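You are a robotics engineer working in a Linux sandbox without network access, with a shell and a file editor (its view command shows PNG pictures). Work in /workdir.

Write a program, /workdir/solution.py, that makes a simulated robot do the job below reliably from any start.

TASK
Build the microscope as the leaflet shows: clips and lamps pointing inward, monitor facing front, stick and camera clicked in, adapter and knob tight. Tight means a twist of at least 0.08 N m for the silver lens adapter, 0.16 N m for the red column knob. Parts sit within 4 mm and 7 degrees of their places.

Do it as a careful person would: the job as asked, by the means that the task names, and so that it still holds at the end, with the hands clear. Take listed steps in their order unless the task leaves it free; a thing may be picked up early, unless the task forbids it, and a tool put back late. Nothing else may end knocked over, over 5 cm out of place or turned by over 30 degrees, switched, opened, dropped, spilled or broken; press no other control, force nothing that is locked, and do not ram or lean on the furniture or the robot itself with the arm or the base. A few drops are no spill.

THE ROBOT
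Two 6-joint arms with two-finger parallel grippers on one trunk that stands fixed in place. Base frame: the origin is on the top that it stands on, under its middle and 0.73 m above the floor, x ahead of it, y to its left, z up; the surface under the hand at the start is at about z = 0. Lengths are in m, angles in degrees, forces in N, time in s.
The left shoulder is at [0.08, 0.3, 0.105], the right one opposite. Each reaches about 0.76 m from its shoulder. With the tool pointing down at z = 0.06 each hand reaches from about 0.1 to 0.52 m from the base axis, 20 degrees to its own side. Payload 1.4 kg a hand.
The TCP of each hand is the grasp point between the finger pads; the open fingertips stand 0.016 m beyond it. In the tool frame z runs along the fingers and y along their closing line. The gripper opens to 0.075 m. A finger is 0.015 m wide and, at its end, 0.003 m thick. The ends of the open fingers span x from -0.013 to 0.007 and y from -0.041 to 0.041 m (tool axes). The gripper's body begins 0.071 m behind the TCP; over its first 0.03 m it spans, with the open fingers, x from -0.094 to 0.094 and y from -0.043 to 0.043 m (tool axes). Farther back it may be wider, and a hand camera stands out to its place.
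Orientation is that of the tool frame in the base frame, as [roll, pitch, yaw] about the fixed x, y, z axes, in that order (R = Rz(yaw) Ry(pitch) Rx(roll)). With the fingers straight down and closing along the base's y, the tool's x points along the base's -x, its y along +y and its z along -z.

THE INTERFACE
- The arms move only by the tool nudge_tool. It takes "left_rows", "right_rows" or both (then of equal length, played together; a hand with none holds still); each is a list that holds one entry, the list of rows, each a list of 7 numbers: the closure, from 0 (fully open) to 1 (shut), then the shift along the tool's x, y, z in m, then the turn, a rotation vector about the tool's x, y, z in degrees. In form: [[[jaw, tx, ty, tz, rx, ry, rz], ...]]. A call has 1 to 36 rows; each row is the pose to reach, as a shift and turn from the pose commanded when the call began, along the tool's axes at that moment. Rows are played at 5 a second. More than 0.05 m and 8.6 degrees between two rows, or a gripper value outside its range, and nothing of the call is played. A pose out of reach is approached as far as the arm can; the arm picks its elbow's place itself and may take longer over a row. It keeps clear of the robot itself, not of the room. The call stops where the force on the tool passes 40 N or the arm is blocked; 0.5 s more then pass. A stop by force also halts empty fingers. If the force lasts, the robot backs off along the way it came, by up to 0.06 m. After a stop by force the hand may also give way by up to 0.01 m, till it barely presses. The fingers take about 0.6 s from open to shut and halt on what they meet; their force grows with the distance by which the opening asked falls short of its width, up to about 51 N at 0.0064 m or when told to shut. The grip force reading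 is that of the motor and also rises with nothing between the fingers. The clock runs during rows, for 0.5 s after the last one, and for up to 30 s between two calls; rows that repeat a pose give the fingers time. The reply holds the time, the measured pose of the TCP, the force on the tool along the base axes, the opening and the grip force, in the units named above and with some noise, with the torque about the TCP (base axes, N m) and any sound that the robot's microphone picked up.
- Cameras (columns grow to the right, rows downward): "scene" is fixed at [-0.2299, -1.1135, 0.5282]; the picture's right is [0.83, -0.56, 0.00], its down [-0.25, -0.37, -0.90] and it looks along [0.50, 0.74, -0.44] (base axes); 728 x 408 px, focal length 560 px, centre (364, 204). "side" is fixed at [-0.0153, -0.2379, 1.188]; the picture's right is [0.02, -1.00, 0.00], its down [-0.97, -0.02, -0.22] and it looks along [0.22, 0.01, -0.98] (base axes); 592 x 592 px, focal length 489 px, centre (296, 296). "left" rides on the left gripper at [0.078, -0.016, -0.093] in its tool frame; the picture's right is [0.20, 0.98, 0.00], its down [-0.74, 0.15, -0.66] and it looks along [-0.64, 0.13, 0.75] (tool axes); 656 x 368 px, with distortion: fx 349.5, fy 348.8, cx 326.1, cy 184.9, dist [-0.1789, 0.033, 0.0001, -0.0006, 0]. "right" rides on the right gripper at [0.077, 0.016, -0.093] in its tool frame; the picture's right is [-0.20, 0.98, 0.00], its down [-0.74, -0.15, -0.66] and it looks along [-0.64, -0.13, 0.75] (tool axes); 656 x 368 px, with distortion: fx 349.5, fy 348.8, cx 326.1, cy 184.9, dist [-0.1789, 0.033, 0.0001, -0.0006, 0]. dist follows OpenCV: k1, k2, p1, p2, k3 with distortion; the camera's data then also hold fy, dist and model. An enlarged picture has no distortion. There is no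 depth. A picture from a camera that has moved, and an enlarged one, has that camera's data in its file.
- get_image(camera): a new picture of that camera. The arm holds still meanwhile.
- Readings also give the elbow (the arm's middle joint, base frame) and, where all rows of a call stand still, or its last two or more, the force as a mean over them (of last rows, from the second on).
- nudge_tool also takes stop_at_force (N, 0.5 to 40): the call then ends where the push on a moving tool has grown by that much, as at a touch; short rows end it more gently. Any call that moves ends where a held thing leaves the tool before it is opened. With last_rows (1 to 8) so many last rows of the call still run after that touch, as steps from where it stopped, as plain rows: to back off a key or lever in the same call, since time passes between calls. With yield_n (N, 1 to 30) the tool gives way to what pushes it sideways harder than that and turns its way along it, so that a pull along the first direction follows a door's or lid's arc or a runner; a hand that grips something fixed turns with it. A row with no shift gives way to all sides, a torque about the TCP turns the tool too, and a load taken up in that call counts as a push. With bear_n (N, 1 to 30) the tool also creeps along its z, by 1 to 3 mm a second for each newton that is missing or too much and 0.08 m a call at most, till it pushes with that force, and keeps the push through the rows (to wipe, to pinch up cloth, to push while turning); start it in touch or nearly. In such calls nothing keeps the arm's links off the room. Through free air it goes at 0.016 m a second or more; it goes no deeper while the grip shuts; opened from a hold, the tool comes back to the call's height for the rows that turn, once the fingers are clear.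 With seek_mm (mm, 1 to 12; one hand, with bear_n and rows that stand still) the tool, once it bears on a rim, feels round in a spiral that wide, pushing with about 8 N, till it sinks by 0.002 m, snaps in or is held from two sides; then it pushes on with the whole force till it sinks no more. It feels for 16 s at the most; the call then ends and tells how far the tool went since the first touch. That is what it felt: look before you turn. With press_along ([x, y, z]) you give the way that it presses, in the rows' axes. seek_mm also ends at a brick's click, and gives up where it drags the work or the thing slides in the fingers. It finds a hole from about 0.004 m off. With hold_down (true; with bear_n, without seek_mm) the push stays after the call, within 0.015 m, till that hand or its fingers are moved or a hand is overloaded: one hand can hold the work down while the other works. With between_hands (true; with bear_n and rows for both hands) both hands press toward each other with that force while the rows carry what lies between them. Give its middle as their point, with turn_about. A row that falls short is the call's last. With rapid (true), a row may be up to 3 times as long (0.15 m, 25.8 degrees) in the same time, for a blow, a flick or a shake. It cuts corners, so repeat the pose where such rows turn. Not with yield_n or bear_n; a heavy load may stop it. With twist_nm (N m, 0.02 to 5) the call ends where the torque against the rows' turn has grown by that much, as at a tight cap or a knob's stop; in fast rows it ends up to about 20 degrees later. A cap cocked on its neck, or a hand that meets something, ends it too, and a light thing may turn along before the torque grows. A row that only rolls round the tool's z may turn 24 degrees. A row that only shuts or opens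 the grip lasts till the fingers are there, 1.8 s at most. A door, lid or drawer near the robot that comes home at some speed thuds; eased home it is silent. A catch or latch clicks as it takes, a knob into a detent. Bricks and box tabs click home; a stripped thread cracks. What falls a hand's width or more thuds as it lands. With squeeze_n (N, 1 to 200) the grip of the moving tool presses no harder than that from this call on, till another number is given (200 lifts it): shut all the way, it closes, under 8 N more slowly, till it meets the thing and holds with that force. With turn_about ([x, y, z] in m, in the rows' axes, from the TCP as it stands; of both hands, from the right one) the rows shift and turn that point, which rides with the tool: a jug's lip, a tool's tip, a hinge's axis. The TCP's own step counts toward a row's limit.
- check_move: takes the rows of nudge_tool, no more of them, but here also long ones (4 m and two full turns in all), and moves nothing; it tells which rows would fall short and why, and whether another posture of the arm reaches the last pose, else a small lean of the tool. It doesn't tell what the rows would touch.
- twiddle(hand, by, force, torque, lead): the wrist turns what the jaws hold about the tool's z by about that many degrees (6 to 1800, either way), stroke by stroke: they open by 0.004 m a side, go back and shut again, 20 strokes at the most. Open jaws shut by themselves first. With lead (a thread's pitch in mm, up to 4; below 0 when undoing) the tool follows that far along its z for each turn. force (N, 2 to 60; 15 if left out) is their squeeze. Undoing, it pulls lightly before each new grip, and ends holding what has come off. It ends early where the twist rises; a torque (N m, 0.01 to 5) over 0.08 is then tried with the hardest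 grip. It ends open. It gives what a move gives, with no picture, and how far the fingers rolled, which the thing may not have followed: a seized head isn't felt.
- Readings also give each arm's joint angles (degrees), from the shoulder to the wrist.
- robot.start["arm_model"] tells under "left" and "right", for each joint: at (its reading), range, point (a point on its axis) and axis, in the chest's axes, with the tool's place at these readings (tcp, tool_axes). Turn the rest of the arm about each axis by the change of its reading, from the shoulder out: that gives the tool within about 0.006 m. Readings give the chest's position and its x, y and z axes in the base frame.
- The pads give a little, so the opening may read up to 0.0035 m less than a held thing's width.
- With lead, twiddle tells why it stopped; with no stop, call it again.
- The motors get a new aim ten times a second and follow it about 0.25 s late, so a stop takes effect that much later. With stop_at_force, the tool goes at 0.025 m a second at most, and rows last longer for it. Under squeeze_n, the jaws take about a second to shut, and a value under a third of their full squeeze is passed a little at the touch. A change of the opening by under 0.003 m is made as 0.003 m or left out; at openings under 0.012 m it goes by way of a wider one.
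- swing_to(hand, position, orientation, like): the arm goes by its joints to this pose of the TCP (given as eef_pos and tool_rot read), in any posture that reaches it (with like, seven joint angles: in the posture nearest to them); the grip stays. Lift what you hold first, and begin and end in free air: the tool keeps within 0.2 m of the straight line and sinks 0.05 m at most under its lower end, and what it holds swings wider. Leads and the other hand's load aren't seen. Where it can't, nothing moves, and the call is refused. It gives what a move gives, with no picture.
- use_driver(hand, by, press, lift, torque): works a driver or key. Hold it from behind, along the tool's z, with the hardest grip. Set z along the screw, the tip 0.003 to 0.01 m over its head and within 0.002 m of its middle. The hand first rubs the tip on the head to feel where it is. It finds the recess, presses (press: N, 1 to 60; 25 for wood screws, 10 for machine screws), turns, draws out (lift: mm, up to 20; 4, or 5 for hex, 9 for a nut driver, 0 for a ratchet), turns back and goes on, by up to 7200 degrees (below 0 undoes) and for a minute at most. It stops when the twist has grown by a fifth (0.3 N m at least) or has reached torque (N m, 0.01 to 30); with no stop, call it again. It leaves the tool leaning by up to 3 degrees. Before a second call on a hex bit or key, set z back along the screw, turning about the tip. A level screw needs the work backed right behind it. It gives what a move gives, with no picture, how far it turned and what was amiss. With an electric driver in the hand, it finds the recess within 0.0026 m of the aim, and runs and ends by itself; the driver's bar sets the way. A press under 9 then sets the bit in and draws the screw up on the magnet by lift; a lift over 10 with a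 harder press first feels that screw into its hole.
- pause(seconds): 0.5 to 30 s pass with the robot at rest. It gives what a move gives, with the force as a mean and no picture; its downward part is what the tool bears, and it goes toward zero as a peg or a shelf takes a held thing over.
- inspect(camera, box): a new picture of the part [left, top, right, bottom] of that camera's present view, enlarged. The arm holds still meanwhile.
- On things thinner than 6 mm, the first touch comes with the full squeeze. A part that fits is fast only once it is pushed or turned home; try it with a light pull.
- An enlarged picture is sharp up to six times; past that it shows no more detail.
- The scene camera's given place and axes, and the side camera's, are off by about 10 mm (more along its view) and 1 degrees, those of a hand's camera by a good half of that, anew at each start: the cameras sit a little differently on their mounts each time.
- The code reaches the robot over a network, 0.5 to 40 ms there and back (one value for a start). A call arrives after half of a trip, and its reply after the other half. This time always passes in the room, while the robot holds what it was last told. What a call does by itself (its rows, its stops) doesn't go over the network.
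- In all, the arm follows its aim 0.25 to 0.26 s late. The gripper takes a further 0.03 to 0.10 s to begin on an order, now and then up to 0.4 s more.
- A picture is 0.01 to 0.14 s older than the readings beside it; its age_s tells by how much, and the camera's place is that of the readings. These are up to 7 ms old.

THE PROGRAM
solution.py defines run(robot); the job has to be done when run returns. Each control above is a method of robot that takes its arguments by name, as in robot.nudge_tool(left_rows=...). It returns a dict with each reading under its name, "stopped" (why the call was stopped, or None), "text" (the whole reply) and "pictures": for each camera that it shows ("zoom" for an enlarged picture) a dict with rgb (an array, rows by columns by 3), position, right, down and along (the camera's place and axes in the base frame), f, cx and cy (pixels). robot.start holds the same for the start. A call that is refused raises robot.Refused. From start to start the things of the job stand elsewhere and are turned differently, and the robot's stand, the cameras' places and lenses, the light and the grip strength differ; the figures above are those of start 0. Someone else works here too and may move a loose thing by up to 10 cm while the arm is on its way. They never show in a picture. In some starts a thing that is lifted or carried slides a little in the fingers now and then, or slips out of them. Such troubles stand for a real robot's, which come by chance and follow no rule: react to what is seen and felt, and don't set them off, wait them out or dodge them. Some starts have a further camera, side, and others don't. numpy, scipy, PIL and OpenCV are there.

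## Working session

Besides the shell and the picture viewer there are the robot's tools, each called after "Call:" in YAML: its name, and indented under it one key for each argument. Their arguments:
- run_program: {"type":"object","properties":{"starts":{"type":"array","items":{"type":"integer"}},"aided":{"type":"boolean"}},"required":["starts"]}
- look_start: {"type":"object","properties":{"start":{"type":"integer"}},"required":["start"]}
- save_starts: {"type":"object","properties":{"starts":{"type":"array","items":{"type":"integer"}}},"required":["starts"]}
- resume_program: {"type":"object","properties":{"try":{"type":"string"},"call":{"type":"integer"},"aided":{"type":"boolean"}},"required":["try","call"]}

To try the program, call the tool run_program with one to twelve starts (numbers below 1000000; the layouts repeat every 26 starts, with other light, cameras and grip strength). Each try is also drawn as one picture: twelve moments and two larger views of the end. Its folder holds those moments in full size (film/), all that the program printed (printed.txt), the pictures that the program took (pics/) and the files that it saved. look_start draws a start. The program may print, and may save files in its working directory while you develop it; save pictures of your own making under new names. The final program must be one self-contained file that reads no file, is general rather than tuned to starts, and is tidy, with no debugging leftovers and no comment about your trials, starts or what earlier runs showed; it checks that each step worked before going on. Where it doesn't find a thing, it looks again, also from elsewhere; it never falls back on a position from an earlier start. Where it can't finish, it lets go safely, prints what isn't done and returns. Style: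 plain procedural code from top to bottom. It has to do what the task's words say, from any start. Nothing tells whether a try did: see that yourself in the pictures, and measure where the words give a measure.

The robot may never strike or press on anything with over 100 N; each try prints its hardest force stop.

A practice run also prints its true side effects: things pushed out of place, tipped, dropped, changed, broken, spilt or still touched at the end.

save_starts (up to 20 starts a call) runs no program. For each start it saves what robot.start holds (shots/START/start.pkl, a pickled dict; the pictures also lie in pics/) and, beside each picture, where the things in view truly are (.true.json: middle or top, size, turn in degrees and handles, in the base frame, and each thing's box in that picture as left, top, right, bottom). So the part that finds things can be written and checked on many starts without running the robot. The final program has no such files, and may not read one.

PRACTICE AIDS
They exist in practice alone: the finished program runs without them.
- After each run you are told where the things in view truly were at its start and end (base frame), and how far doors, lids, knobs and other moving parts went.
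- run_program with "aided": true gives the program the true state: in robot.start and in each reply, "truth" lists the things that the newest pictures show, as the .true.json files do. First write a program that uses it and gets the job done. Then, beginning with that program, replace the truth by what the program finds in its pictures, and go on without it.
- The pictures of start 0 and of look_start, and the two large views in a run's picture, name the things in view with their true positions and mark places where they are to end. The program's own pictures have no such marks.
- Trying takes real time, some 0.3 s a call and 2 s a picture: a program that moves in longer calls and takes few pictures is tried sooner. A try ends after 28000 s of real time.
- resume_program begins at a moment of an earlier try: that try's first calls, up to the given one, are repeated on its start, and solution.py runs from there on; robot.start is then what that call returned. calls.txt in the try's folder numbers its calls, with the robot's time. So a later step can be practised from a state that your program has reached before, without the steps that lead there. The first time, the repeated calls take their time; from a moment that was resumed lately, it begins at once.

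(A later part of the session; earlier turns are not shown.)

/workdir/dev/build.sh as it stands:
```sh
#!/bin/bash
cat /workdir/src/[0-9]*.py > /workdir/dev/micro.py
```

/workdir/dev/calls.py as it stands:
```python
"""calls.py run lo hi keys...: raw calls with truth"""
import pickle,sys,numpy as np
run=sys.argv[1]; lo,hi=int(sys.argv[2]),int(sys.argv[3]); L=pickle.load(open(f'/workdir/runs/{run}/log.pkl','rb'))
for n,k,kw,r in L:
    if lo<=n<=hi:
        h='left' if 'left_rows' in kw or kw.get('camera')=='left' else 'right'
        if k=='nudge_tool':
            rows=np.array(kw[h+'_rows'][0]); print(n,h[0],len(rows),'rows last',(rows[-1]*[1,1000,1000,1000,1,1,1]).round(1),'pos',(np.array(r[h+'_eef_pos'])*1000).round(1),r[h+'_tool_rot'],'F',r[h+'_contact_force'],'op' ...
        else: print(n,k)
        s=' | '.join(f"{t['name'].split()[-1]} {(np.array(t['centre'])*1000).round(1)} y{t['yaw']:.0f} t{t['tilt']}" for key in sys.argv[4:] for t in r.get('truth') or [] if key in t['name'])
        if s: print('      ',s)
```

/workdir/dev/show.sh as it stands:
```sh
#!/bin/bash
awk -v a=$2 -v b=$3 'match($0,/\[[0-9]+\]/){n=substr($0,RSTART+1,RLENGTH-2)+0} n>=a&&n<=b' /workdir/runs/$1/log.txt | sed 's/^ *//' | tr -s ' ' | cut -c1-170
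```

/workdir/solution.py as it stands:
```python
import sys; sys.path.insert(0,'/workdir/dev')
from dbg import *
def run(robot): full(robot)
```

```bash
cd /workdir; sh dev/show.sh 039_start34 600 642 | grep -v "stops so far: 1, the hardest at 40 N$" | cut -c1-200 | head -60; python3 dev/calls.py 039_start34 618 627 | cut -c1-220
```

```text
[602] r short sleeve 0.69 d=[-0.1 -0.7 -0.3 -0.1 0.1 -0. ] err=[ 0.6 -1.9 -0.9] tilt=[ 0.2 -0.2] yaw=0.2
[602] r short sleeve 0.70 d=[-0.5 -0.7 -0.6 -0.1 1. -0. ] err=[ 0.6 -1.9 -0.9] tilt=[ 0.1 -0.2] yaw=0.2
[602] r short sleeve 0.71 d=[-0. -0.7 8.6 -0.1 0.1 -0. ] err=[ 0.8 -1.9 -1. ] tilt=[ 0.2 -0.2] yaw=0.2
[602] r short sleeve 0.27 d=[ 0.4 -0.6 4.9 -0.1 -1.2 0. ] err=[ 1.2 -1.8 -13.7] tilt=[-1.1 -0.2] yaw=0.3
[602] r short sleeve 0.69 d=[-0.1 -0.7 -0.3 -0.1 0.1 -0. ] err=[ 0.6 -1.9 -0.9] tilt=[ 0.2 -0.2] yaw=0.2
[602] load True [-0. -0.6 0.6 0.1 1.1 -0. ]
[603] r base 0.40 d=[-0. -0.4 0.1 -0. -0. -0. ] 
[605] wiped [-0.2 -0.2 54.5 0.4 0.9 -0.9] [3.9, 0.2, 3.2] q [ -4. -12. 3. -14. -2. -3.]
[606] engage True [ -0.3 0.8 -14. 0.5 1.6 -0.6]
[607] to -1.5 [ 0.5 0.6 0.2 0.4 1.2 -0.8] [2.6, -0.6, 2.6]
[608] slide_home True [ 0. 0.9 -1.2 0.4 1.2 -0.7]
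[612] r base 0.41 d=[-0. -0.7 -0.4 -0. -0. -0.1] 
[613] r short sleeve 0.77 d=[ 0.2 -0.1 -0.1 0.1 0.1 -0.3] err=[ 0.7 -2.8 -0.9] tilt=[ 0.1 -0.1] yaw=-0.3
[613] on parent short sleeve [ 0.2 -0.1 -0.1 0.1 0.1 -0.3]
[613] GAP short sleeve 0.09 err=[ 0.5 -2. -0.4] tilt=[0. 0.] yaw=0.1
===== bracket 1042.1 1422
[613] saved before12
[613] PLAN bracket 0.88 r+42
[616] r bracket 0.55 d=[-0.6 0.9 -0.2 -0. 0.2 0. ] err=[ 1.2 -1.3 -1.2] tilt=[-0.1 -0.1] yaw=-0.1
[618] r bracket 0.48 d=[ 2.5 -1.4 -1.2 -0. -0.2 -0.3] err=[ 0.4 -4. -2.4] tilt=[-0.1 0.1] yaw=-0.4
[622] r bracket 0.41 d=[-0.6 0.2 0. -0.1 -0.3 -0.2] err=[-0.2 -3.9 -2.2] tilt=[-0.2 0.4] yaw=0.4
[622] load True [ 0.2 -0. -0.9 0.2 -0.3 0. ]
[622] close_on r tool [ 414.57 -568.1 15.41] q [-30. 21. 22. -74. 30. 39.] F [-3.3, 1.5, 0.1] M [-0.01, 0.02, 0.03] open 23.2 t 1066.5
[624] r bracket 0.35 d=[-0.8 0.3 1.4 -0.1 0.9 -0.2] err=[-0. -2.9 1. ] tilt=[ 0.7 -1. ] yaw=0.3
[624] r bracket 0.37 d=[-0.7 0.2 0.2 -0.1 -0.3 -0.2] err=[ 0.1 -3.6 -0.2] tilt=[ 0.5 -0.1] yaw=0.3
[624] r bracket 0.34 d=[-0.7 0.2 10.4 -0.1 0.9 -0.1] err=[-0.1 -3. 1. ] tilt=[ 0.7 -1.1] yaw=0.3
[624] r bracket 0.13 d=[ 0.4 -0.1 -4.6 -0. -2.1 0. ] err=[ -0.3 -4.2 -23. ] tilt=[-0.1 1.9] yaw=0.5
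[624] r bracket 0.35 d=[-0.5 0.3 1.2 -0.1 0.8 -0.2] err=[ 0.1 -3.2 0.8] tilt=[ 0.6 -0.9] yaw=0.3
[624] load True [ 0.7 0. -1.1 0.2 0.6 0. ]
[624] saved held12
[624] seat [ 68.6 0. 172.8 0. 0. -90. ]
[624] hover 15
[625] stopped in row 4 (right hand): the held thing left the tool stops so far: 1, the hardest at 40 N stopped in row 4 (right hand): the held thing left the tool; the co
[625] >> Fitting the bracket: the arm was stopped on its way.
File "/workdir/dev/micro.py", line 2144, in install
insert(arm, step, step.seats[costs[:, 0].argmin()])
~~~~~~^^^^^^^^^^^^^^^^^^^^^^^^^^^^^^^^^^^^^^^^^^^^^
File "/workdir/dev/dbg.py", line 121, in g
def g(*a,**k): f(*a,**k); return f0(*a,**k)
~~^^^^^^^^
File "/workdir/dev/micro.py", line 2026, in insert
travel(arm, hovering(arm, raised(job.places[step.parent] @ seat, step.depth + 5 * MM)))
~~~~~~^^^^^^^^^^^^^^^^^^^^^^^^^^^^^^^^^^^^^^^^^^^^^^^^^^^^^^^^^^^^^^^^^^^^^^^^^^^^^^^^^
File "/workdir/dev/micro.py", line 720, in travel
play_freely(arm, np.vstack([paced_line(arm, a, b) for a, b in zip([arm.joints] + corners, corners)] + [goal]))
~~~~~~~~~~~^^^^^^^^^^^^^^^^^^^^^^^^^^^^^^^^^^^^^^^^^^^^^^^^^^^^^^^^^^^^^^^^^^^^^^^^^^^^^^^^^^^^^^^^^^^^^^^^^^^
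File "/workdir/dev/micro.py", line 595, in play_freely
raise Trouble("the arm was stopped on its way")

[625] - l tool [165.72 613.63 320.93] q [ 69. -22. 9. -49. 0. -0.] F [-0.1, -0.3, -0.5] M [-0.02, 0.01, -0.02] open 0.0 t 1070.1
[625] bracket r tool [ 413.73 -566.81 125.36] q [-29. 15. 4. -49. 30. 40.] F [0.5, 0.9, -2.0] M [-0.06, -0.05, 0.01] open 0.0 t 1070.1
[625] saved trouble625
bracket [ 423. -540. 11.] yaw -71.0 tilt 0
[632] r base 0.64 d=[-0.2 -0.3 0.2 0.2 -0. -0.5] 
[634] r base 0.57 d=[-0.7 -0.8 0.2 0. -0. -0.2] 
[636] r base 0.69 d=[-0.5 -0.5 -0.4 0.2 0.1 -0.6] 
[632] r base 0.63 d=[ 0.2 0.2 0.2 -0. -0. 0.1] 
[634] r base 0.57 d=[-0.2 -0.3 0.2 0. 0. 0.3] 
[636] r base 0.69 d=[ 0. 0. -0.1 0.1 0. 0. ] 
[636] BASE [-0.4 -0.5 -0.2 0.2 0.1 -0.5] 0.63
618 inspect
619 r 4 rows last [ 0.5 -4.9 -1.1 36.8  0.1 -0.8  0.6] pos [ 407.5 -568.7   25.8] [-177.4, 45.4, 107.7] F [-3.2, 1.8, -0.9] op 0.04   t 1064.3
620 r 1 rows last [ 0.5 -2.  -1.3  0.5  0.5 -0.4  0.8] pos [ 408.2 -571.1   26.2] [-178.0, 45.7, 106.8] F [-6.9, 3.5, -0.6] op 0.04   t 1065.1
621 r 3 rows last [1. 0. 0. 0. 0. 0. 0.] pos [ 408.5 -571.5   26.4] [-178.1, 45.7, 106.7] F [-3.3, 1.5, 0.1] op 0.0232   t 1066.5
622 inspect
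623 r 6 rows last [  1.  -24.   -1.  -25.9  -0.3  -0.1   0.1] pos [ 406.9 -570.3   48. ] [-177.3, 45.0, 107.2] F [-0.2, -0.4, -2.8] op 0.0232   t 1068.4
624 inspect
625 r 28 rows last [   1.    -2.5  -42.5 -240.7    8.2    1.3    7.7] pos [ 407.4 -569.4  136.2] [-177.7, 45.3, 106.9] F [0.5, 0.9, -2.0] op 0.0 stopped in row 4 (right hand): the held thing left the tool; the commanded 
626 get_image
627 r 3 rows last [0.5 0.  0.  0.  0.  0.  0. ] pos [ 407.5 -569.5  135.7] [-177.7, 45.3, 106.9] F [-0.3, 0.5, 0.3] op 0.0339   t 1071.4
```

```bash
cd /workdir; cp solution.py dev/wrapper.py; (cd dev; sh build.sh); cp dev/micro.py solution.py; cp dev/micro.py dev/v1.py; head -30 solution.py | cut -c1-160; grep -n "open(\|pickle\|truth" solution.py | head
```

```text
"""Builds the microscope kit as its leaflet shows.

Edge models of the parts are fitted to the hand cameras' pictures. Views of the base calibrate both
arms. Each part then gets a grasp that suits both its place on the table and its seat, is lined up
over the seat by sight, and is put home by feel.

Poses are 4 x 4 matrices in the robot's base frame (metres); the kit's own measures are in mm.
"""
import re
from functools import lru_cache
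from itertools import islice, permutations, product
from types import SimpleNamespace

import cv2
import numpy as np
from scipy.optimize import least_squares
from scipy.spatial import ConvexHull
from scipy.spatial.distance import cdist
from scipy.spatial.transform import Rotation

MM = 0.001
DEG = np.pi / 180
UP = np.array([0.0, 0.0, 1.0])


class Record(SimpleNamespace):
    """A bundle of values that can serve as a key."""
    __hash__, __eq__ = object.__hash__, object.__eq__
```

Call:
run_program:
  starts: [104,105,106,107,111,114,115,122,124]

```text
start 104: the program ran to its end; ended at 2030 s after 1119 calls; force stops 1, the hardest at 42 N; side effects: none; picture: runs/040_start104/film.png
truly, at the start (base frame, m): blue stage plate middle [0.241, -0.112, 0.005], turned -90.0 degrees; stage clip middle [0.267, -0.005, 0.007], turned -101.0 degrees; spot lamp middle [0.328, -0.021, 0.051], turned -1.0 degrees; stage clip middle [0.163, -0.121, 0.007], turned -60.0 degrees; spot lamp middle [0.327, -0.081, 0.051], turned -1.0 degrees; long column sleeve middle [0.4, -0.169, 0.039], turned -115.0 degrees; short column sleeve middle [0.404, -0.058, 0.023], turned -120.0 degrees; focus arm middle [0.263, -0.52, 0.014], turned -96.0 degrees; zoom lens middle [0.191, -0.606, 0.046], turned -68.0 degrees; grey monitor bracket middle [0.483, -0.525, 0.011], turned -105.0 degrees; small monitor middle [0.437, -0.751, 0.045], turned -110.0 degrees; red memory stick middle [0.315, -0.139, 0.031], turned -91.0 degrees; silver lens adapter middle [0.248, -0.691, 0.012], turned -97.0 degrees; blue camera middle [0.295, -0.603, 0.021], turned -63.0 degrees; red column knob middle [0.381, -0.621, 0.009], turned -113.0 degrees; white dock middle [0.36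, 0.295, 0.026], turned -90.0 degrees
truly, at the end (base frame, m): blue stage plate middle [0.241, -0.32, 0.025], turned 90.0 degrees; stage clip middle [0.24, -0.353, 0.037], turned 95.0 degrees; spot lamp middle [0.241, -0.389, 0.053], turned 90.0 degrees; stage clip middle [0.241, -0.286, 0.037], turned -87.0 degrees; spot lamp middle [0.241, -0.251, 0.053], turned -90.0 degrees; long column sleeve middle [0.335, -0.319, 0.059], turned -90.0 degrees; short column sleeve middle [0.334, -0.319, 0.149], turned -90.0 degrees; focus arm middle [0.285, -0.32, 0.111], turned -90.0 degrees; zoom lens middle [0.242, -0.32, 0.112], turned 64.0 degrees; grey monitor bracket middle [0.334, -0.384, 0.183], turned -90.0 degrees; small monitor middle [0.2, -0.655, 0.007], turned 27.0 degrees; red memory stick middle [0.318, -0.257, 0.033], turned 90.0 degrees; silver lens adapter middle [0.241, -0.32, 0.164], turned 112.0 degrees; blue camera middle [0.125, -0.042, 0.021], turned -27.0 degrees; red column knob middle [0.334, -0.319, 0.198], turned -166.0 degrees; white dock middle [0.36, 0.445, 0.026], turned -90.0 degrees
Fitting the monitor: the hand does not get to its place.
Fitting the monitor: the arm was stopped on its way.
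Fitting the monitor: the monitor is not where it was.
Fitting the monitor: the monitor is not where it was.
Fitting the monitor: the monitor is not where it was.
Fitting the monitor: the monitor is not where it was.
Fitting the monitor: the monitor is not where it was.
Fitting the monitor: the monitor is not where it was.
Stopped: the monitor could not be fitted. Not fitted: monitor.

start 105: the program ran to its end; ended at 1568 s after 918 calls; force stops 0; side effects: none; picture: runs/040_start105/film.png
truly, at the start (base frame, m): blue stage plate middle [0.196, 0.399, 0.005], turned -76.0 degrees; stage clip middle [0.095, 0.445, 0.007], turned -80.0 degrees; spot lamp middle [0.302, 0.516, 0.051], turned 13.0 degrees; stage clip middle [0.144, 0.508, 0.007], turned -120.0 degrees; spot lamp middle [0.316, 0.458, 0.051], turned 14.0 degrees; long column sleeve middle [0.414, 0.306, 0.039], turned -112.0 degrees; short column sleeve middle [0.405, 0.449, 0.023], turned -61.0 degrees; focus arm middle [0.199, -0.021, 0.014], turned -91.0 degrees; zoom lens middle [0.189, -0.095, 0.046], turned -69.0 degrees; grey monitor bracket middle [0.375, -0.023, 0.011], turned -77.0 degrees; small monitor middle [0.498, -0.21, 0.045], turned -100.0 degrees; red memory stick middle [0.319, 0.399, 0.031], turned -76.0 degrees; silver lens adapter middle [0.292, -0.229, 0.012], turned -86.0 degrees; blue camera middle [0.282, -0.113, 0.021], turned -89.0 degrees; red column knob middle [0.206, -0.177, 0.009], turned -111.0 degrees; black divider middle [0.219, 0.652, 0.036], turned 0.0 degrees
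truly, at the end (base frame, m): blue stage plate middle [0.239, 0.18, 0.025], turned 90.0 degrees; stage clip middle [0.239, 0.214, 0.037], turned -93.0 degrees; spot lamp middle [0.239, 0.111, 0.053], turned 90.0 degrees; stage clip middle [0.239, 0.147, 0.037], turned 90.0 degrees; spot lamp middle [0.239, 0.249, 0.053], turned -90.0 degrees; long column sleeve middle [0.332, 0.18, 0.059], turned -91.0 degrees; short column sleeve middle [0.332, 0.18, 0.149], turned 0.0 degrees; focus arm middle [0.282, 0.18, 0.111], turned -90.0 degrees; zoom lens middle [0.239, 0.18, 0.112], turned -127.0 degrees; grey monitor bracket middle [0.331, 0.116, 0.183], turned -91.0 degrees; small monitor middle [0.33, 0.086, 0.218], turned -91.0 degrees; red memory stick middle [0.316, 0.242, 0.033], turned 88.0 degrees; silver lens adapter middle [0.238, 0.18, 0.165], turned -167.0 degrees; blue camera middle [0.238, 0.18, 0.189], turned -97.0 degrees; red column knob middle [0.332, 0.18, 0.198], turned 21.0 degrees; black divider middle [0.219, 0.652, 0.036], turned 0.0 degrees
The microscope is built.

start 106: the program ran to its end; ended at 1611 s after 958 calls; force stops 0; side effects: none; picture: runs/040_start106/film.png
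truly, at the start (base frame, m): blue stage plate middle [0.182, -0.127, 0.005], turned -90.0 degrees; stage clip middle [0.115, -0.055, 0.007], turned -82.0 degrees; spot lamp middle [0.294, -0.023, 0.051], turned -2.0 degrees; stage clip middle [0.202, -0.034, 0.007], turned -123.0 degrees; spot lamp middle [0.291, -0.083, 0.051], turned -2.0 degrees; long column sleeve middle [0.357, -0.131, 0.039], turned -86.0 degrees; short column sleeve middle [0.367, -0.076, 0.023], turned -105.0 degrees; focus arm middle [0.271, -0.511, 0.014], turned -95.0 degrees; zoom lens middle [0.112, -0.507, 0.046], turned -72.0 degrees; grey monitor bracket middle [0.4, -0.582, 0.011], turned -73.0 degrees; small monitor middle [0.5, -0.585, 0.045], turned -99.0 degrees; red memory stick middle [0.279, -0.14, 0.031], turned -92.0 degrees; silver lens adapter middle [0.093, -0.664, 0.012], turned -102.0 degrees; blue camera middle [0.211, -0.594, 0.021], turned -76.0 degrees; red column knob middle [0.282, -0.717, 0.009], turned -73.0 degrees; white dock middle [0.36, 0.295, 0.026], turned -90.0 degrees
truly, at the end (base frame, m): blue stage plate middle [0.243, -0.32, 0.025], turned 90.0 degrees; stage clip middle [0.242, -0.353, 0.037], turned 91.0 degrees; spot lamp middle [0.242, -0.389, 0.053], turned 90.0 degrees; stage clip middle [0.243, -0.286, 0.037], turned -90.0 degrees; spot lamp middle [0.243, -0.251, 0.053], turned -91.0 degrees; long column sleeve middle [0.336, -0.32, 0.059], turned -90.0 degrees; short column sleeve middle [0.336, -0.32, 0.149], turned 180.0 degrees; focus arm middle [0.286, -0.32, 0.111], turned -90.0 degrees; zoom lens middle [0.242, -0.32, 0.112], turned -9.0 degrees; grey monitor bracket middle [0.334, -0.385, 0.182], turned -91.0 degrees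; small monitor middle [0.333, -0.413, 0.217], turned -91.0 degrees; red memory stick middle [0.32, -0.258, 0.033], turned -92.0 degrees; silver lens adapter middle [0.241, -0.32, 0.164], turned -34.0 degrees; blue camera middle [0.24, -0.32, 0.189], turned 13.0 degrees; red column knob middle [0.336, -0.32, 0.198], turned -14.0 degrees; white dock middle [0.36, 0.445, 0.026], turned -90.0 degrees
The microscope is built.

start 107: the program ran to its end; ended at 1684 s after 970 calls; force stops 0; side effects: none; picture: runs/040_start107/film.png
truly, at the start (base frame, m): blue stage plate middle [0.163, -0.124, 0.005], turned -101.0 degrees; stage clip middle [0.233, -0.123, 0.007], turned -100.0 degrees; spot lamp middle [0.303, -0.034, 0.051], turned 15.0 degrees; stage clip middle [0.174, -0.027, 0.007], turned -89.0 degrees; spot lamp middle [0.319, -0.092, 0.051], turned 15.0 degrees; long column sleeve middle [0.408, -0.277, 0.039], turned -99.0 degrees; short column sleeve middle [0.413, -0.061, 0.023], turned -95.0 degrees; focus arm middle [0.26, -0.49, 0.014], turned -89.0 degrees; zoom lens middle [0.144, -0.607, 0.046], turned -117.0 degrees; grey monitor bracket middle [0.472, -0.533, 0.011], turned -112.0 degrees; small monitor middle [0.484, -0.701, 0.045], turned -61.0 degrees; red memory stick middle [0.324, -0.151, 0.031], turned -75.0 degrees; silver lens adapter middle [0.181, -0.714, 0.012], turned -66.0 degrees; blue camera middle [0.283, -0.584, 0.021], turned -79.0 degrees; red column knob middle [0.212, -0.586, 0.009], turned -95.0 degrees; white dock middle [0.36, 0.295, 0.026], turned -90.0 degrees
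truly, at the end (base frame, m): blue stage plate middle [0.241, -0.32, 0.025], turned 90.0 degrees; stage clip middle [0.241, -0.354, 0.037], turned 93.0 degrees; spot lamp middle [0.241, -0.389, 0.053], turned 90.0 degrees; stage clip middle [0.241, -0.286, 0.037], turned -94.0 degrees; spot lamp middle [0.241, -0.251, 0.053], turned -90.0 degrees; long column sleeve middle [0.335, -0.321, 0.059], turned 180.0 degrees; short column sleeve middle [0.334, -0.321, 0.149], turned 180.0 degrees; focus arm middle [0.285, -0.32, 0.111], turned -90.0 degrees; zoom lens middle [0.241, -0.32, 0.112], turned -62.0 degrees; grey monitor bracket middle [0.332, -0.385, 0.182], turned -92.0 degrees; small monitor middle [0.331, -0.415, 0.217], turned -92.0 degrees; red memory stick middle [0.319, -0.259, 0.033], turned 88.0 degrees; silver lens adapter middle [0.239, -0.32, 0.164], turned -13.0 degrees; blue camera middle [0.239, -0.32, 0.189], turned -85.0 degrees; red column knob middle [0.334, -0.321, 0.198], turned -6.0 degrees; white dock middle [0.36, 0.445, 0.026], turned -90.0 degrees
Fitting the monitor: the arm was stopped on its way.
The microscope is built.

start 111: the program ran to its end; ended at 1790 s after 1025 calls; force stops 0; side effects: none; picture: runs/040_start111/film.png
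truly, at the start (base frame, m): blue stage plate middle [0.152, -0.104, 0.005], turned -66.0 degrees; stage clip middle [0.15, 0.014, 0.007], turned -68.0 degrees; spot lamp middle [0.312, -0.052, 0.051], turned -2.0 degrees; stage clip middle [0.283, 0.025, 0.007], turned -77.0 degrees; spot lamp middle [0.31, -0.112, 0.051], turned -2.0 degrees; long column sleeve middle [0.378, -0.153, 0.039], turned -97.0 degrees; short column sleeve middle [0.423, -0.029, 0.023], turned -66.0 degrees; focus arm middle [0.279, -0.509, 0.014], turned -86.0 degrees; zoom lens middle [0.127, -0.577, 0.046], turned -89.0 degrees; grey monitor bracket middle [0.509, -0.437, 0.011], turned -67.0 degrees; small monitor middle [0.498, -0.664, 0.045], turned -74.0 degrees; red memory stick middle [0.297, -0.169, 0.031], turned -92.0 degrees; silver lens adapter middle [0.209, -0.718, 0.012], turned -103.0 degrees; blue camera middle [0.298, -0.581, 0.021], turned -102.0 degrees; red column knob middle [0.329, -0.686, 0.009], turned -86.0 degrees; white dock middle [0.36, 0.295, 0.026], turned -90.0 degrees
truly, at the end (base frame, m): blue stage plate middle [0.241, -0.32, 0.025], turned 90.0 degrees; stage clip middle [0.241, -0.286, 0.037], turned -94.0 degrees; spot lamp middle [0.241, -0.39, 0.053], turned 88.0 degrees; stage clip middle [0.241, -0.353, 0.037], turned 89.0 degrees; spot lamp middle [0.241, -0.251, 0.053], turned -90.0 degrees; long column sleeve middle [0.335, -0.32, 0.059], turned -90.0 degrees; short column sleeve middle [0.334, -0.32, 0.149], turned -90.0 degrees; focus arm middle [0.285, -0.32, 0.111], turned -90.0 degrees; zoom lens middle [0.241, -0.32, 0.112], turned 75.0 degrees; grey monitor bracket middle [0.333, -0.385, 0.182], turned -91.0 degrees;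 small monitor middle [0.332, -0.414, 0.217], turned -91.0 degrees; red memory stick middle [0.319, -0.258, 0.033], turned -91.0 degrees; silver lens adapter middle [0.24, -0.32, 0.164], turned -29.0 degrees; blue camera middle [0.239, -0.32, 0.189], turned -28.0 degrees; red column knob middle [0.334, -0.32, 0.198], turned -90.0 degrees; white dock middle [0.36, 0.445, 0.026], turned -90.0 degrees
The microscope is built.

start 114: the program ran to its end; ended at 1968 s after 1144 calls; force stops 0; side effects: none; picture: runs/040_start114/film.png
truly, at the start (base frame, m): blue stage plate middle [0.125, 0.009, 0.005], turned -87.0 degrees; stage clip middle [0.121, 0.233, 0.007], turned -91.0 degrees; spot lamp middle [0.388, 0.253, 0.051], turned 1.0 degrees; stage clip middle [0.251, 0.167, 0.007], turned -58.0 degrees; spot lamp middle [0.389, 0.193, 0.051], turned 1.0 degrees; long column sleeve middle [0.478, 0.016, 0.039], turned -98.0 degrees; short column sleeve middle [0.443, 0.203, 0.023], turned -100.0 degrees; focus arm middle [0.333, -0.236, 0.014], turned -81.0 degrees; zoom lens middle [0.234, -0.32, 0.046], turned -104.0 degrees; grey monitor bracket middle [0.532, -0.266, 0.011], turned -125.0 degrees; small monitor middle [0.547, -0.421, 0.045], turned -75.0 degrees; red memory stick middle [0.379, 0.135, 0.031], turned -89.0 degrees; silver lens adapter middle [0.228, -0.439, 0.012], turned -77.0 degrees; blue camera middle [0.359, -0.314, 0.021], turned -89.0 degrees; red column knob middle [0.411, -0.34, 0.009], turned -90.0 degrees; black divider middle [0.397, 0.402, 0.036], turned 0.0 degrees
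truly, at the end (base frame, m): blue stage plate middle [0.29, -0.07, 0.025], turned -90.0 degrees; stage clip middle [0.29, -0.103, 0.037], turned 91.0 degrees; spot lamp middle [0.29, -0.139, 0.053], turned 90.0 degrees; stage clip middle [0.29, -0.037, 0.037], turned -94.0 degrees; spot lamp middle [0.29, -0.001, 0.053], turned -90.0 degrees; long column sleeve middle [0.384, -0.07, 0.059], turned 180.0 degrees; short column sleeve middle [0.383, -0.07, 0.15], turned 0.0 degrees; focus arm middle [0.334, -0.07, 0.111], turned -90.0 degrees; zoom lens middle [0.291, -0.07, 0.112], turned -118.0 degrees; grey monitor bracket middle [0.382, -0.135, 0.182], turned -91.0 degrees; small monitor middle [0.381, -0.164, 0.217], turned -91.0 degrees; red memory stick middle [0.367, -0.008, 0.033], turned -91.0 degrees; silver lens adapter middle [0.29, -0.071, 0.164], turned -92.0 degrees; blue camera middle [0.289, -0.071, 0.189], turned 43.0 degrees; red column knob middle [0.383, -0.07, 0.198], turned -91.0 degrees; red scrap tray middle [0.2, -0.73, 0.012], turned -90.0 degrees
Fitting the clip: the first clip is not where it was.
Fitting the adapter: the arm was stopped on its way.
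Fitting the short sleeve: the hand does not get to its place.
Fitting the short sleeve: the arm was stopped on its way.
Fitting the short sleeve: a pose is out of reach.
Fitting the short sleeve: a pose is out of reach.
Fitting the short sleeve: a pose is out of reach.
The microscope is built.

start 115: the program ran to its end; ended at 1664 s after 1002 calls; force stops 0; side effects: none; picture: runs/040_start115/film.png
truly, at the start (base frame, m): blue stage plate middle [0.238, -0.124, 0.005], turned -86.0 degrees; stage clip middle [0.119, -0.006, 0.007], turned -117.0 degrees; spot lamp middle [0.35, -0.046, 0.051], turned 16.0 degrees; stage clip middle [0.277, -0.018, 0.007], turned -84.0 degrees; spot lamp middle [0.366, -0.104, 0.051], turned 16.0 degrees; long column sleeve middle [0.454, -0.154, 0.039], turned -92.0 degrees; short column sleeve middle [0.434, -0.015, 0.023], turned -117.0 degrees; focus arm middle [0.241, -0.52, 0.014], turned -90.0 degrees; zoom lens middle [0.286, -0.611, 0.046], turned -75.0 degrees; grey monitor bracket middle [0.514, -0.43, 0.011], turned -96.0 degrees; small monitor middle [0.434, -0.752, 0.045], turned -122.0 degrees; red memory stick middle [0.371, -0.163, 0.031], turned -74.0 degrees; silver lens adapter middle [0.172, -0.648, 0.012], turned -127.0 degrees; blue camera middle [0.369, -0.572, 0.021], turned -114.0 degrees; red column knob middle [0.254, -0.717, 0.009], turned -56.0 degrees; white dock middle [0.41, 0.295, 0.026], turned -90.0 degrees
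truly, at the end (base frame, m): blue stage plate middle [0.291, -0.32, 0.025], turned 90.0 degrees; stage clip middle [0.291, -0.286, 0.037], turned -92.0 degrees; spot lamp middle [0.292, -0.389, 0.053], turned 90.0 degrees; stage clip middle [0.293, -0.353, 0.037], turned 84.0 degrees; spot lamp middle [0.291, -0.251, 0.053], turned -90.0 degrees; long column sleeve middle [0.385, -0.319, 0.059], turned -89.0 degrees; short column sleeve middle [0.384, -0.319, 0.149], turned -180.0 degrees; focus arm middle [0.335, -0.319, 0.111], turned -90.0 degrees; zoom lens middle [0.291, -0.32, 0.112], turned -149.0 degrees; grey monitor bracket middle [0.383, -0.384, 0.183], turned -91.0 degrees; small monitor middle [0.382, -0.412, 0.217], turned -91.0 degrees; red memory stick middle [0.368, -0.257, 0.033], turned -90.0 degrees; silver lens adapter middle [0.289, -0.32, 0.164], turned -152.0 degrees; blue camera middle [0.289, -0.32, 0.189], turned -6.0 degrees; red column knob middle [0.384, -0.319, 0.198], turned 18.0 degrees; white dock middle [0.41, 0.445, 0.026], turned -90.0 degrees
The microscope is built.

start 122: the program ran to its end; ended at 586 s after 274 calls; force stops 0; side effects: none; picture: runs/040_start122/film.png
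truly, at the start (base frame, m): blue stage plate middle [0.257, 0.123, 0.005], turned -80.0 degrees; stage clip middle [0.177, 0.234, 0.007], turned -125.0 degrees; spot lamp middle [0.377, 0.249, 0.051], turned 1.0 degrees; stage clip middle [0.242, 0.256, 0.007], turned -76.0 degrees; spot lamp middle [0.379, 0.189, 0.051], turned 1.0 degrees; long column sleeve middle [0.451, 0.12, 0.039], turned -106.0 degrees; short column sleeve middle [0.435, 0.193, 0.023], turned -105.0 degrees; focus arm middle [0.194, -0.218, 0.014], turned -97.0 degrees; zoom lens middle [0.165, -0.323, 0.046], turned -90.0 degrees; grey monitor bracket middle [0.506, -0.208, 0.011], turned -96.0 degrees; small monitor middle [0.524, -0.378, 0.045], turned -82.0 degrees; red memory stick middle [0.369, 0.131, 0.031], turned -89.0 degrees; silver lens adapter middle [0.254, -0.315, 0.012], turned -88.0 degrees; blue camera middle [0.349, -0.325, 0.021], turned -79.0 degrees; red column knob middle [0.305, -0.453, 0.009], turned -93.0 degrees; black divider middle [0.397, 0.402, 0.036], turned 0.0 degrees
truly, at the end (base frame, m): blue stage plate middle [0.29, -0.07, 0.025], turned -90.0 degrees; stage clip middle [0.29, -0.036, 0.037], turned -91.0 degrees; spot lamp middle [0.377, 0.249, 0.051], turned 1.0 degrees; stage clip middle [0.29, -0.104, 0.037], turned 90.0 degrees; spot lamp middle [0.379, 0.189, 0.051], turned 1.0 degrees; long column sleeve middle [0.451, 0.12, 0.039], turned -106.0 degrees; short column sleeve middle [0.435, 0.193, 0.023], turned -105.0 degrees; focus arm middle [0.194, -0.218, 0.014], turned -97.0 degrees; zoom lens middle [0.165, -0.323, 0.046], turned -90.0 degrees; grey monitor bracket middle [0.506, -0.208, 0.011], turned -96.0 degrees; small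 monitor middle [0.524, -0.378, 0.045], turned -82.0 degrees; red memory stick middle [0.369, 0.131, 0.031], turned -89.0 degrees; silver lens adapter middle [0.254, -0.315, 0.012], turned -88.0 degrees; blue camera middle [0.349, -0.325, 0.021], turned -79.0 degrees; red column knob middle [0.305, -0.453, 0.009], turned -93.0 degrees; red scrap tray middle [0.2, -0.73, 0.012], turned -90.0 degrees
Fitting the stick: no grasp leads the stick to its seat.
Fitting the stick: no grasp leads the stick to its seat.
Fitting the stick: no grasp leads the stick to its seat.
Fitting the stick: no grasp leads the stick to its seat.
Fitting the stick: no grasp leads the stick to its seat.
Fitting the stick: no grasp leads the stick to its seat.
Fitting the stick: no grasp leads the stick to its seat.
Fitting the stick: no grasp leads the stick to its seat.
Stopped: the stick could not be fitted. Not fitted: stick, lamp, lamp, long sleeve, focus arm, lens, adapter, camera, short sleeve, bracket, knob, monitor.

start 124: the program ran to its end; ended at 1701 s after 1031 calls; force stops 0; side effects: none; picture: runs/040_start124/film.png
truly, at the start (base frame, m): blue stage plate middle [0.222, 0.127, 0.005], turned -63.0 degrees; stage clip middle [0.202, 0.25, 0.007], turned -125.0 degrees; spot lamp middle [0.342, 0.242, 0.051], turned 5.0 degrees; stage clip middle [0.396, 0.116, 0.007], turned -90.0 degrees; spot lamp middle [0.347, 0.183, 0.051], turned 5.0 degrees; long column sleeve middle [0.455, 0.085, 0.039], turned -73.0 degrees; short column sleeve middle [0.445, 0.152, 0.023], turned -62.0 degrees; focus arm middle [0.273, -0.249, 0.014], turned -109.0 degrees; zoom lens middle [0.197, -0.34, 0.046], turned -78.0 degrees; grey monitor bracket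 middle [0.406, -0.3, 0.011], turned -96.0 degrees; small monitor middle [0.574, -0.4, 0.045], turned -80.0 degrees; red memory stick middle [0.341, 0.124, 0.031], turned -85.0 degrees; silver lens adapter middle [0.257, -0.417, 0.012], turned -109.0 degrees; blue camera middle [0.262, -0.336, 0.021], turned -92.0 degrees; red column knob middle [0.377, -0.452, 0.009], turned -64.0 degrees; black divider middle [0.397, 0.402, 0.036], turned 0.0 degrees
truly, at the end (base frame, m): blue stage plate middle [0.292, -0.07, 0.025], turned -90.0 degrees; stage clip middle [0.291, -0.104, 0.037], turned 94.0 degrees; spot lamp middle [0.292, -0.139, 0.053], turned 90.0 degrees; stage clip middle [0.291, -0.036, 0.037], turned -93.0 degrees; spot lamp middle [0.292, -0.001, 0.053], turned -90.0 degrees; long column sleeve middle [0.385, -0.07, 0.059], turned 0.0 degrees; short column sleeve middle [0.385, -0.07, 0.149], turned 0.0 degrees; focus arm middle [0.335, -0.07, 0.111], turned -90.0 degrees; zoom lens middle [0.291, -0.07, 0.112], turned -52.0 degrees; grey monitor bracket middle [0.384, -0.135, 0.183], turned -90.0 degrees; small monitor middle [0.384, -0.163, 0.217], turned -90.0 degrees; red memory stick middle [0.369, -0.008, 0.033], turned -91.0 degrees; silver lens adapter middle [0.29, -0.07, 0.164], turned -96.0 degrees; blue camera middle [0.289, -0.07, 0.189], turned 26.0 degrees; red column knob middle [0.385, -0.07, 0.198], turned -74.0 degrees; red scrap tray middle [0.2, -0.73, 0.012], turned -90.0 degrees
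The microscope is built.
```

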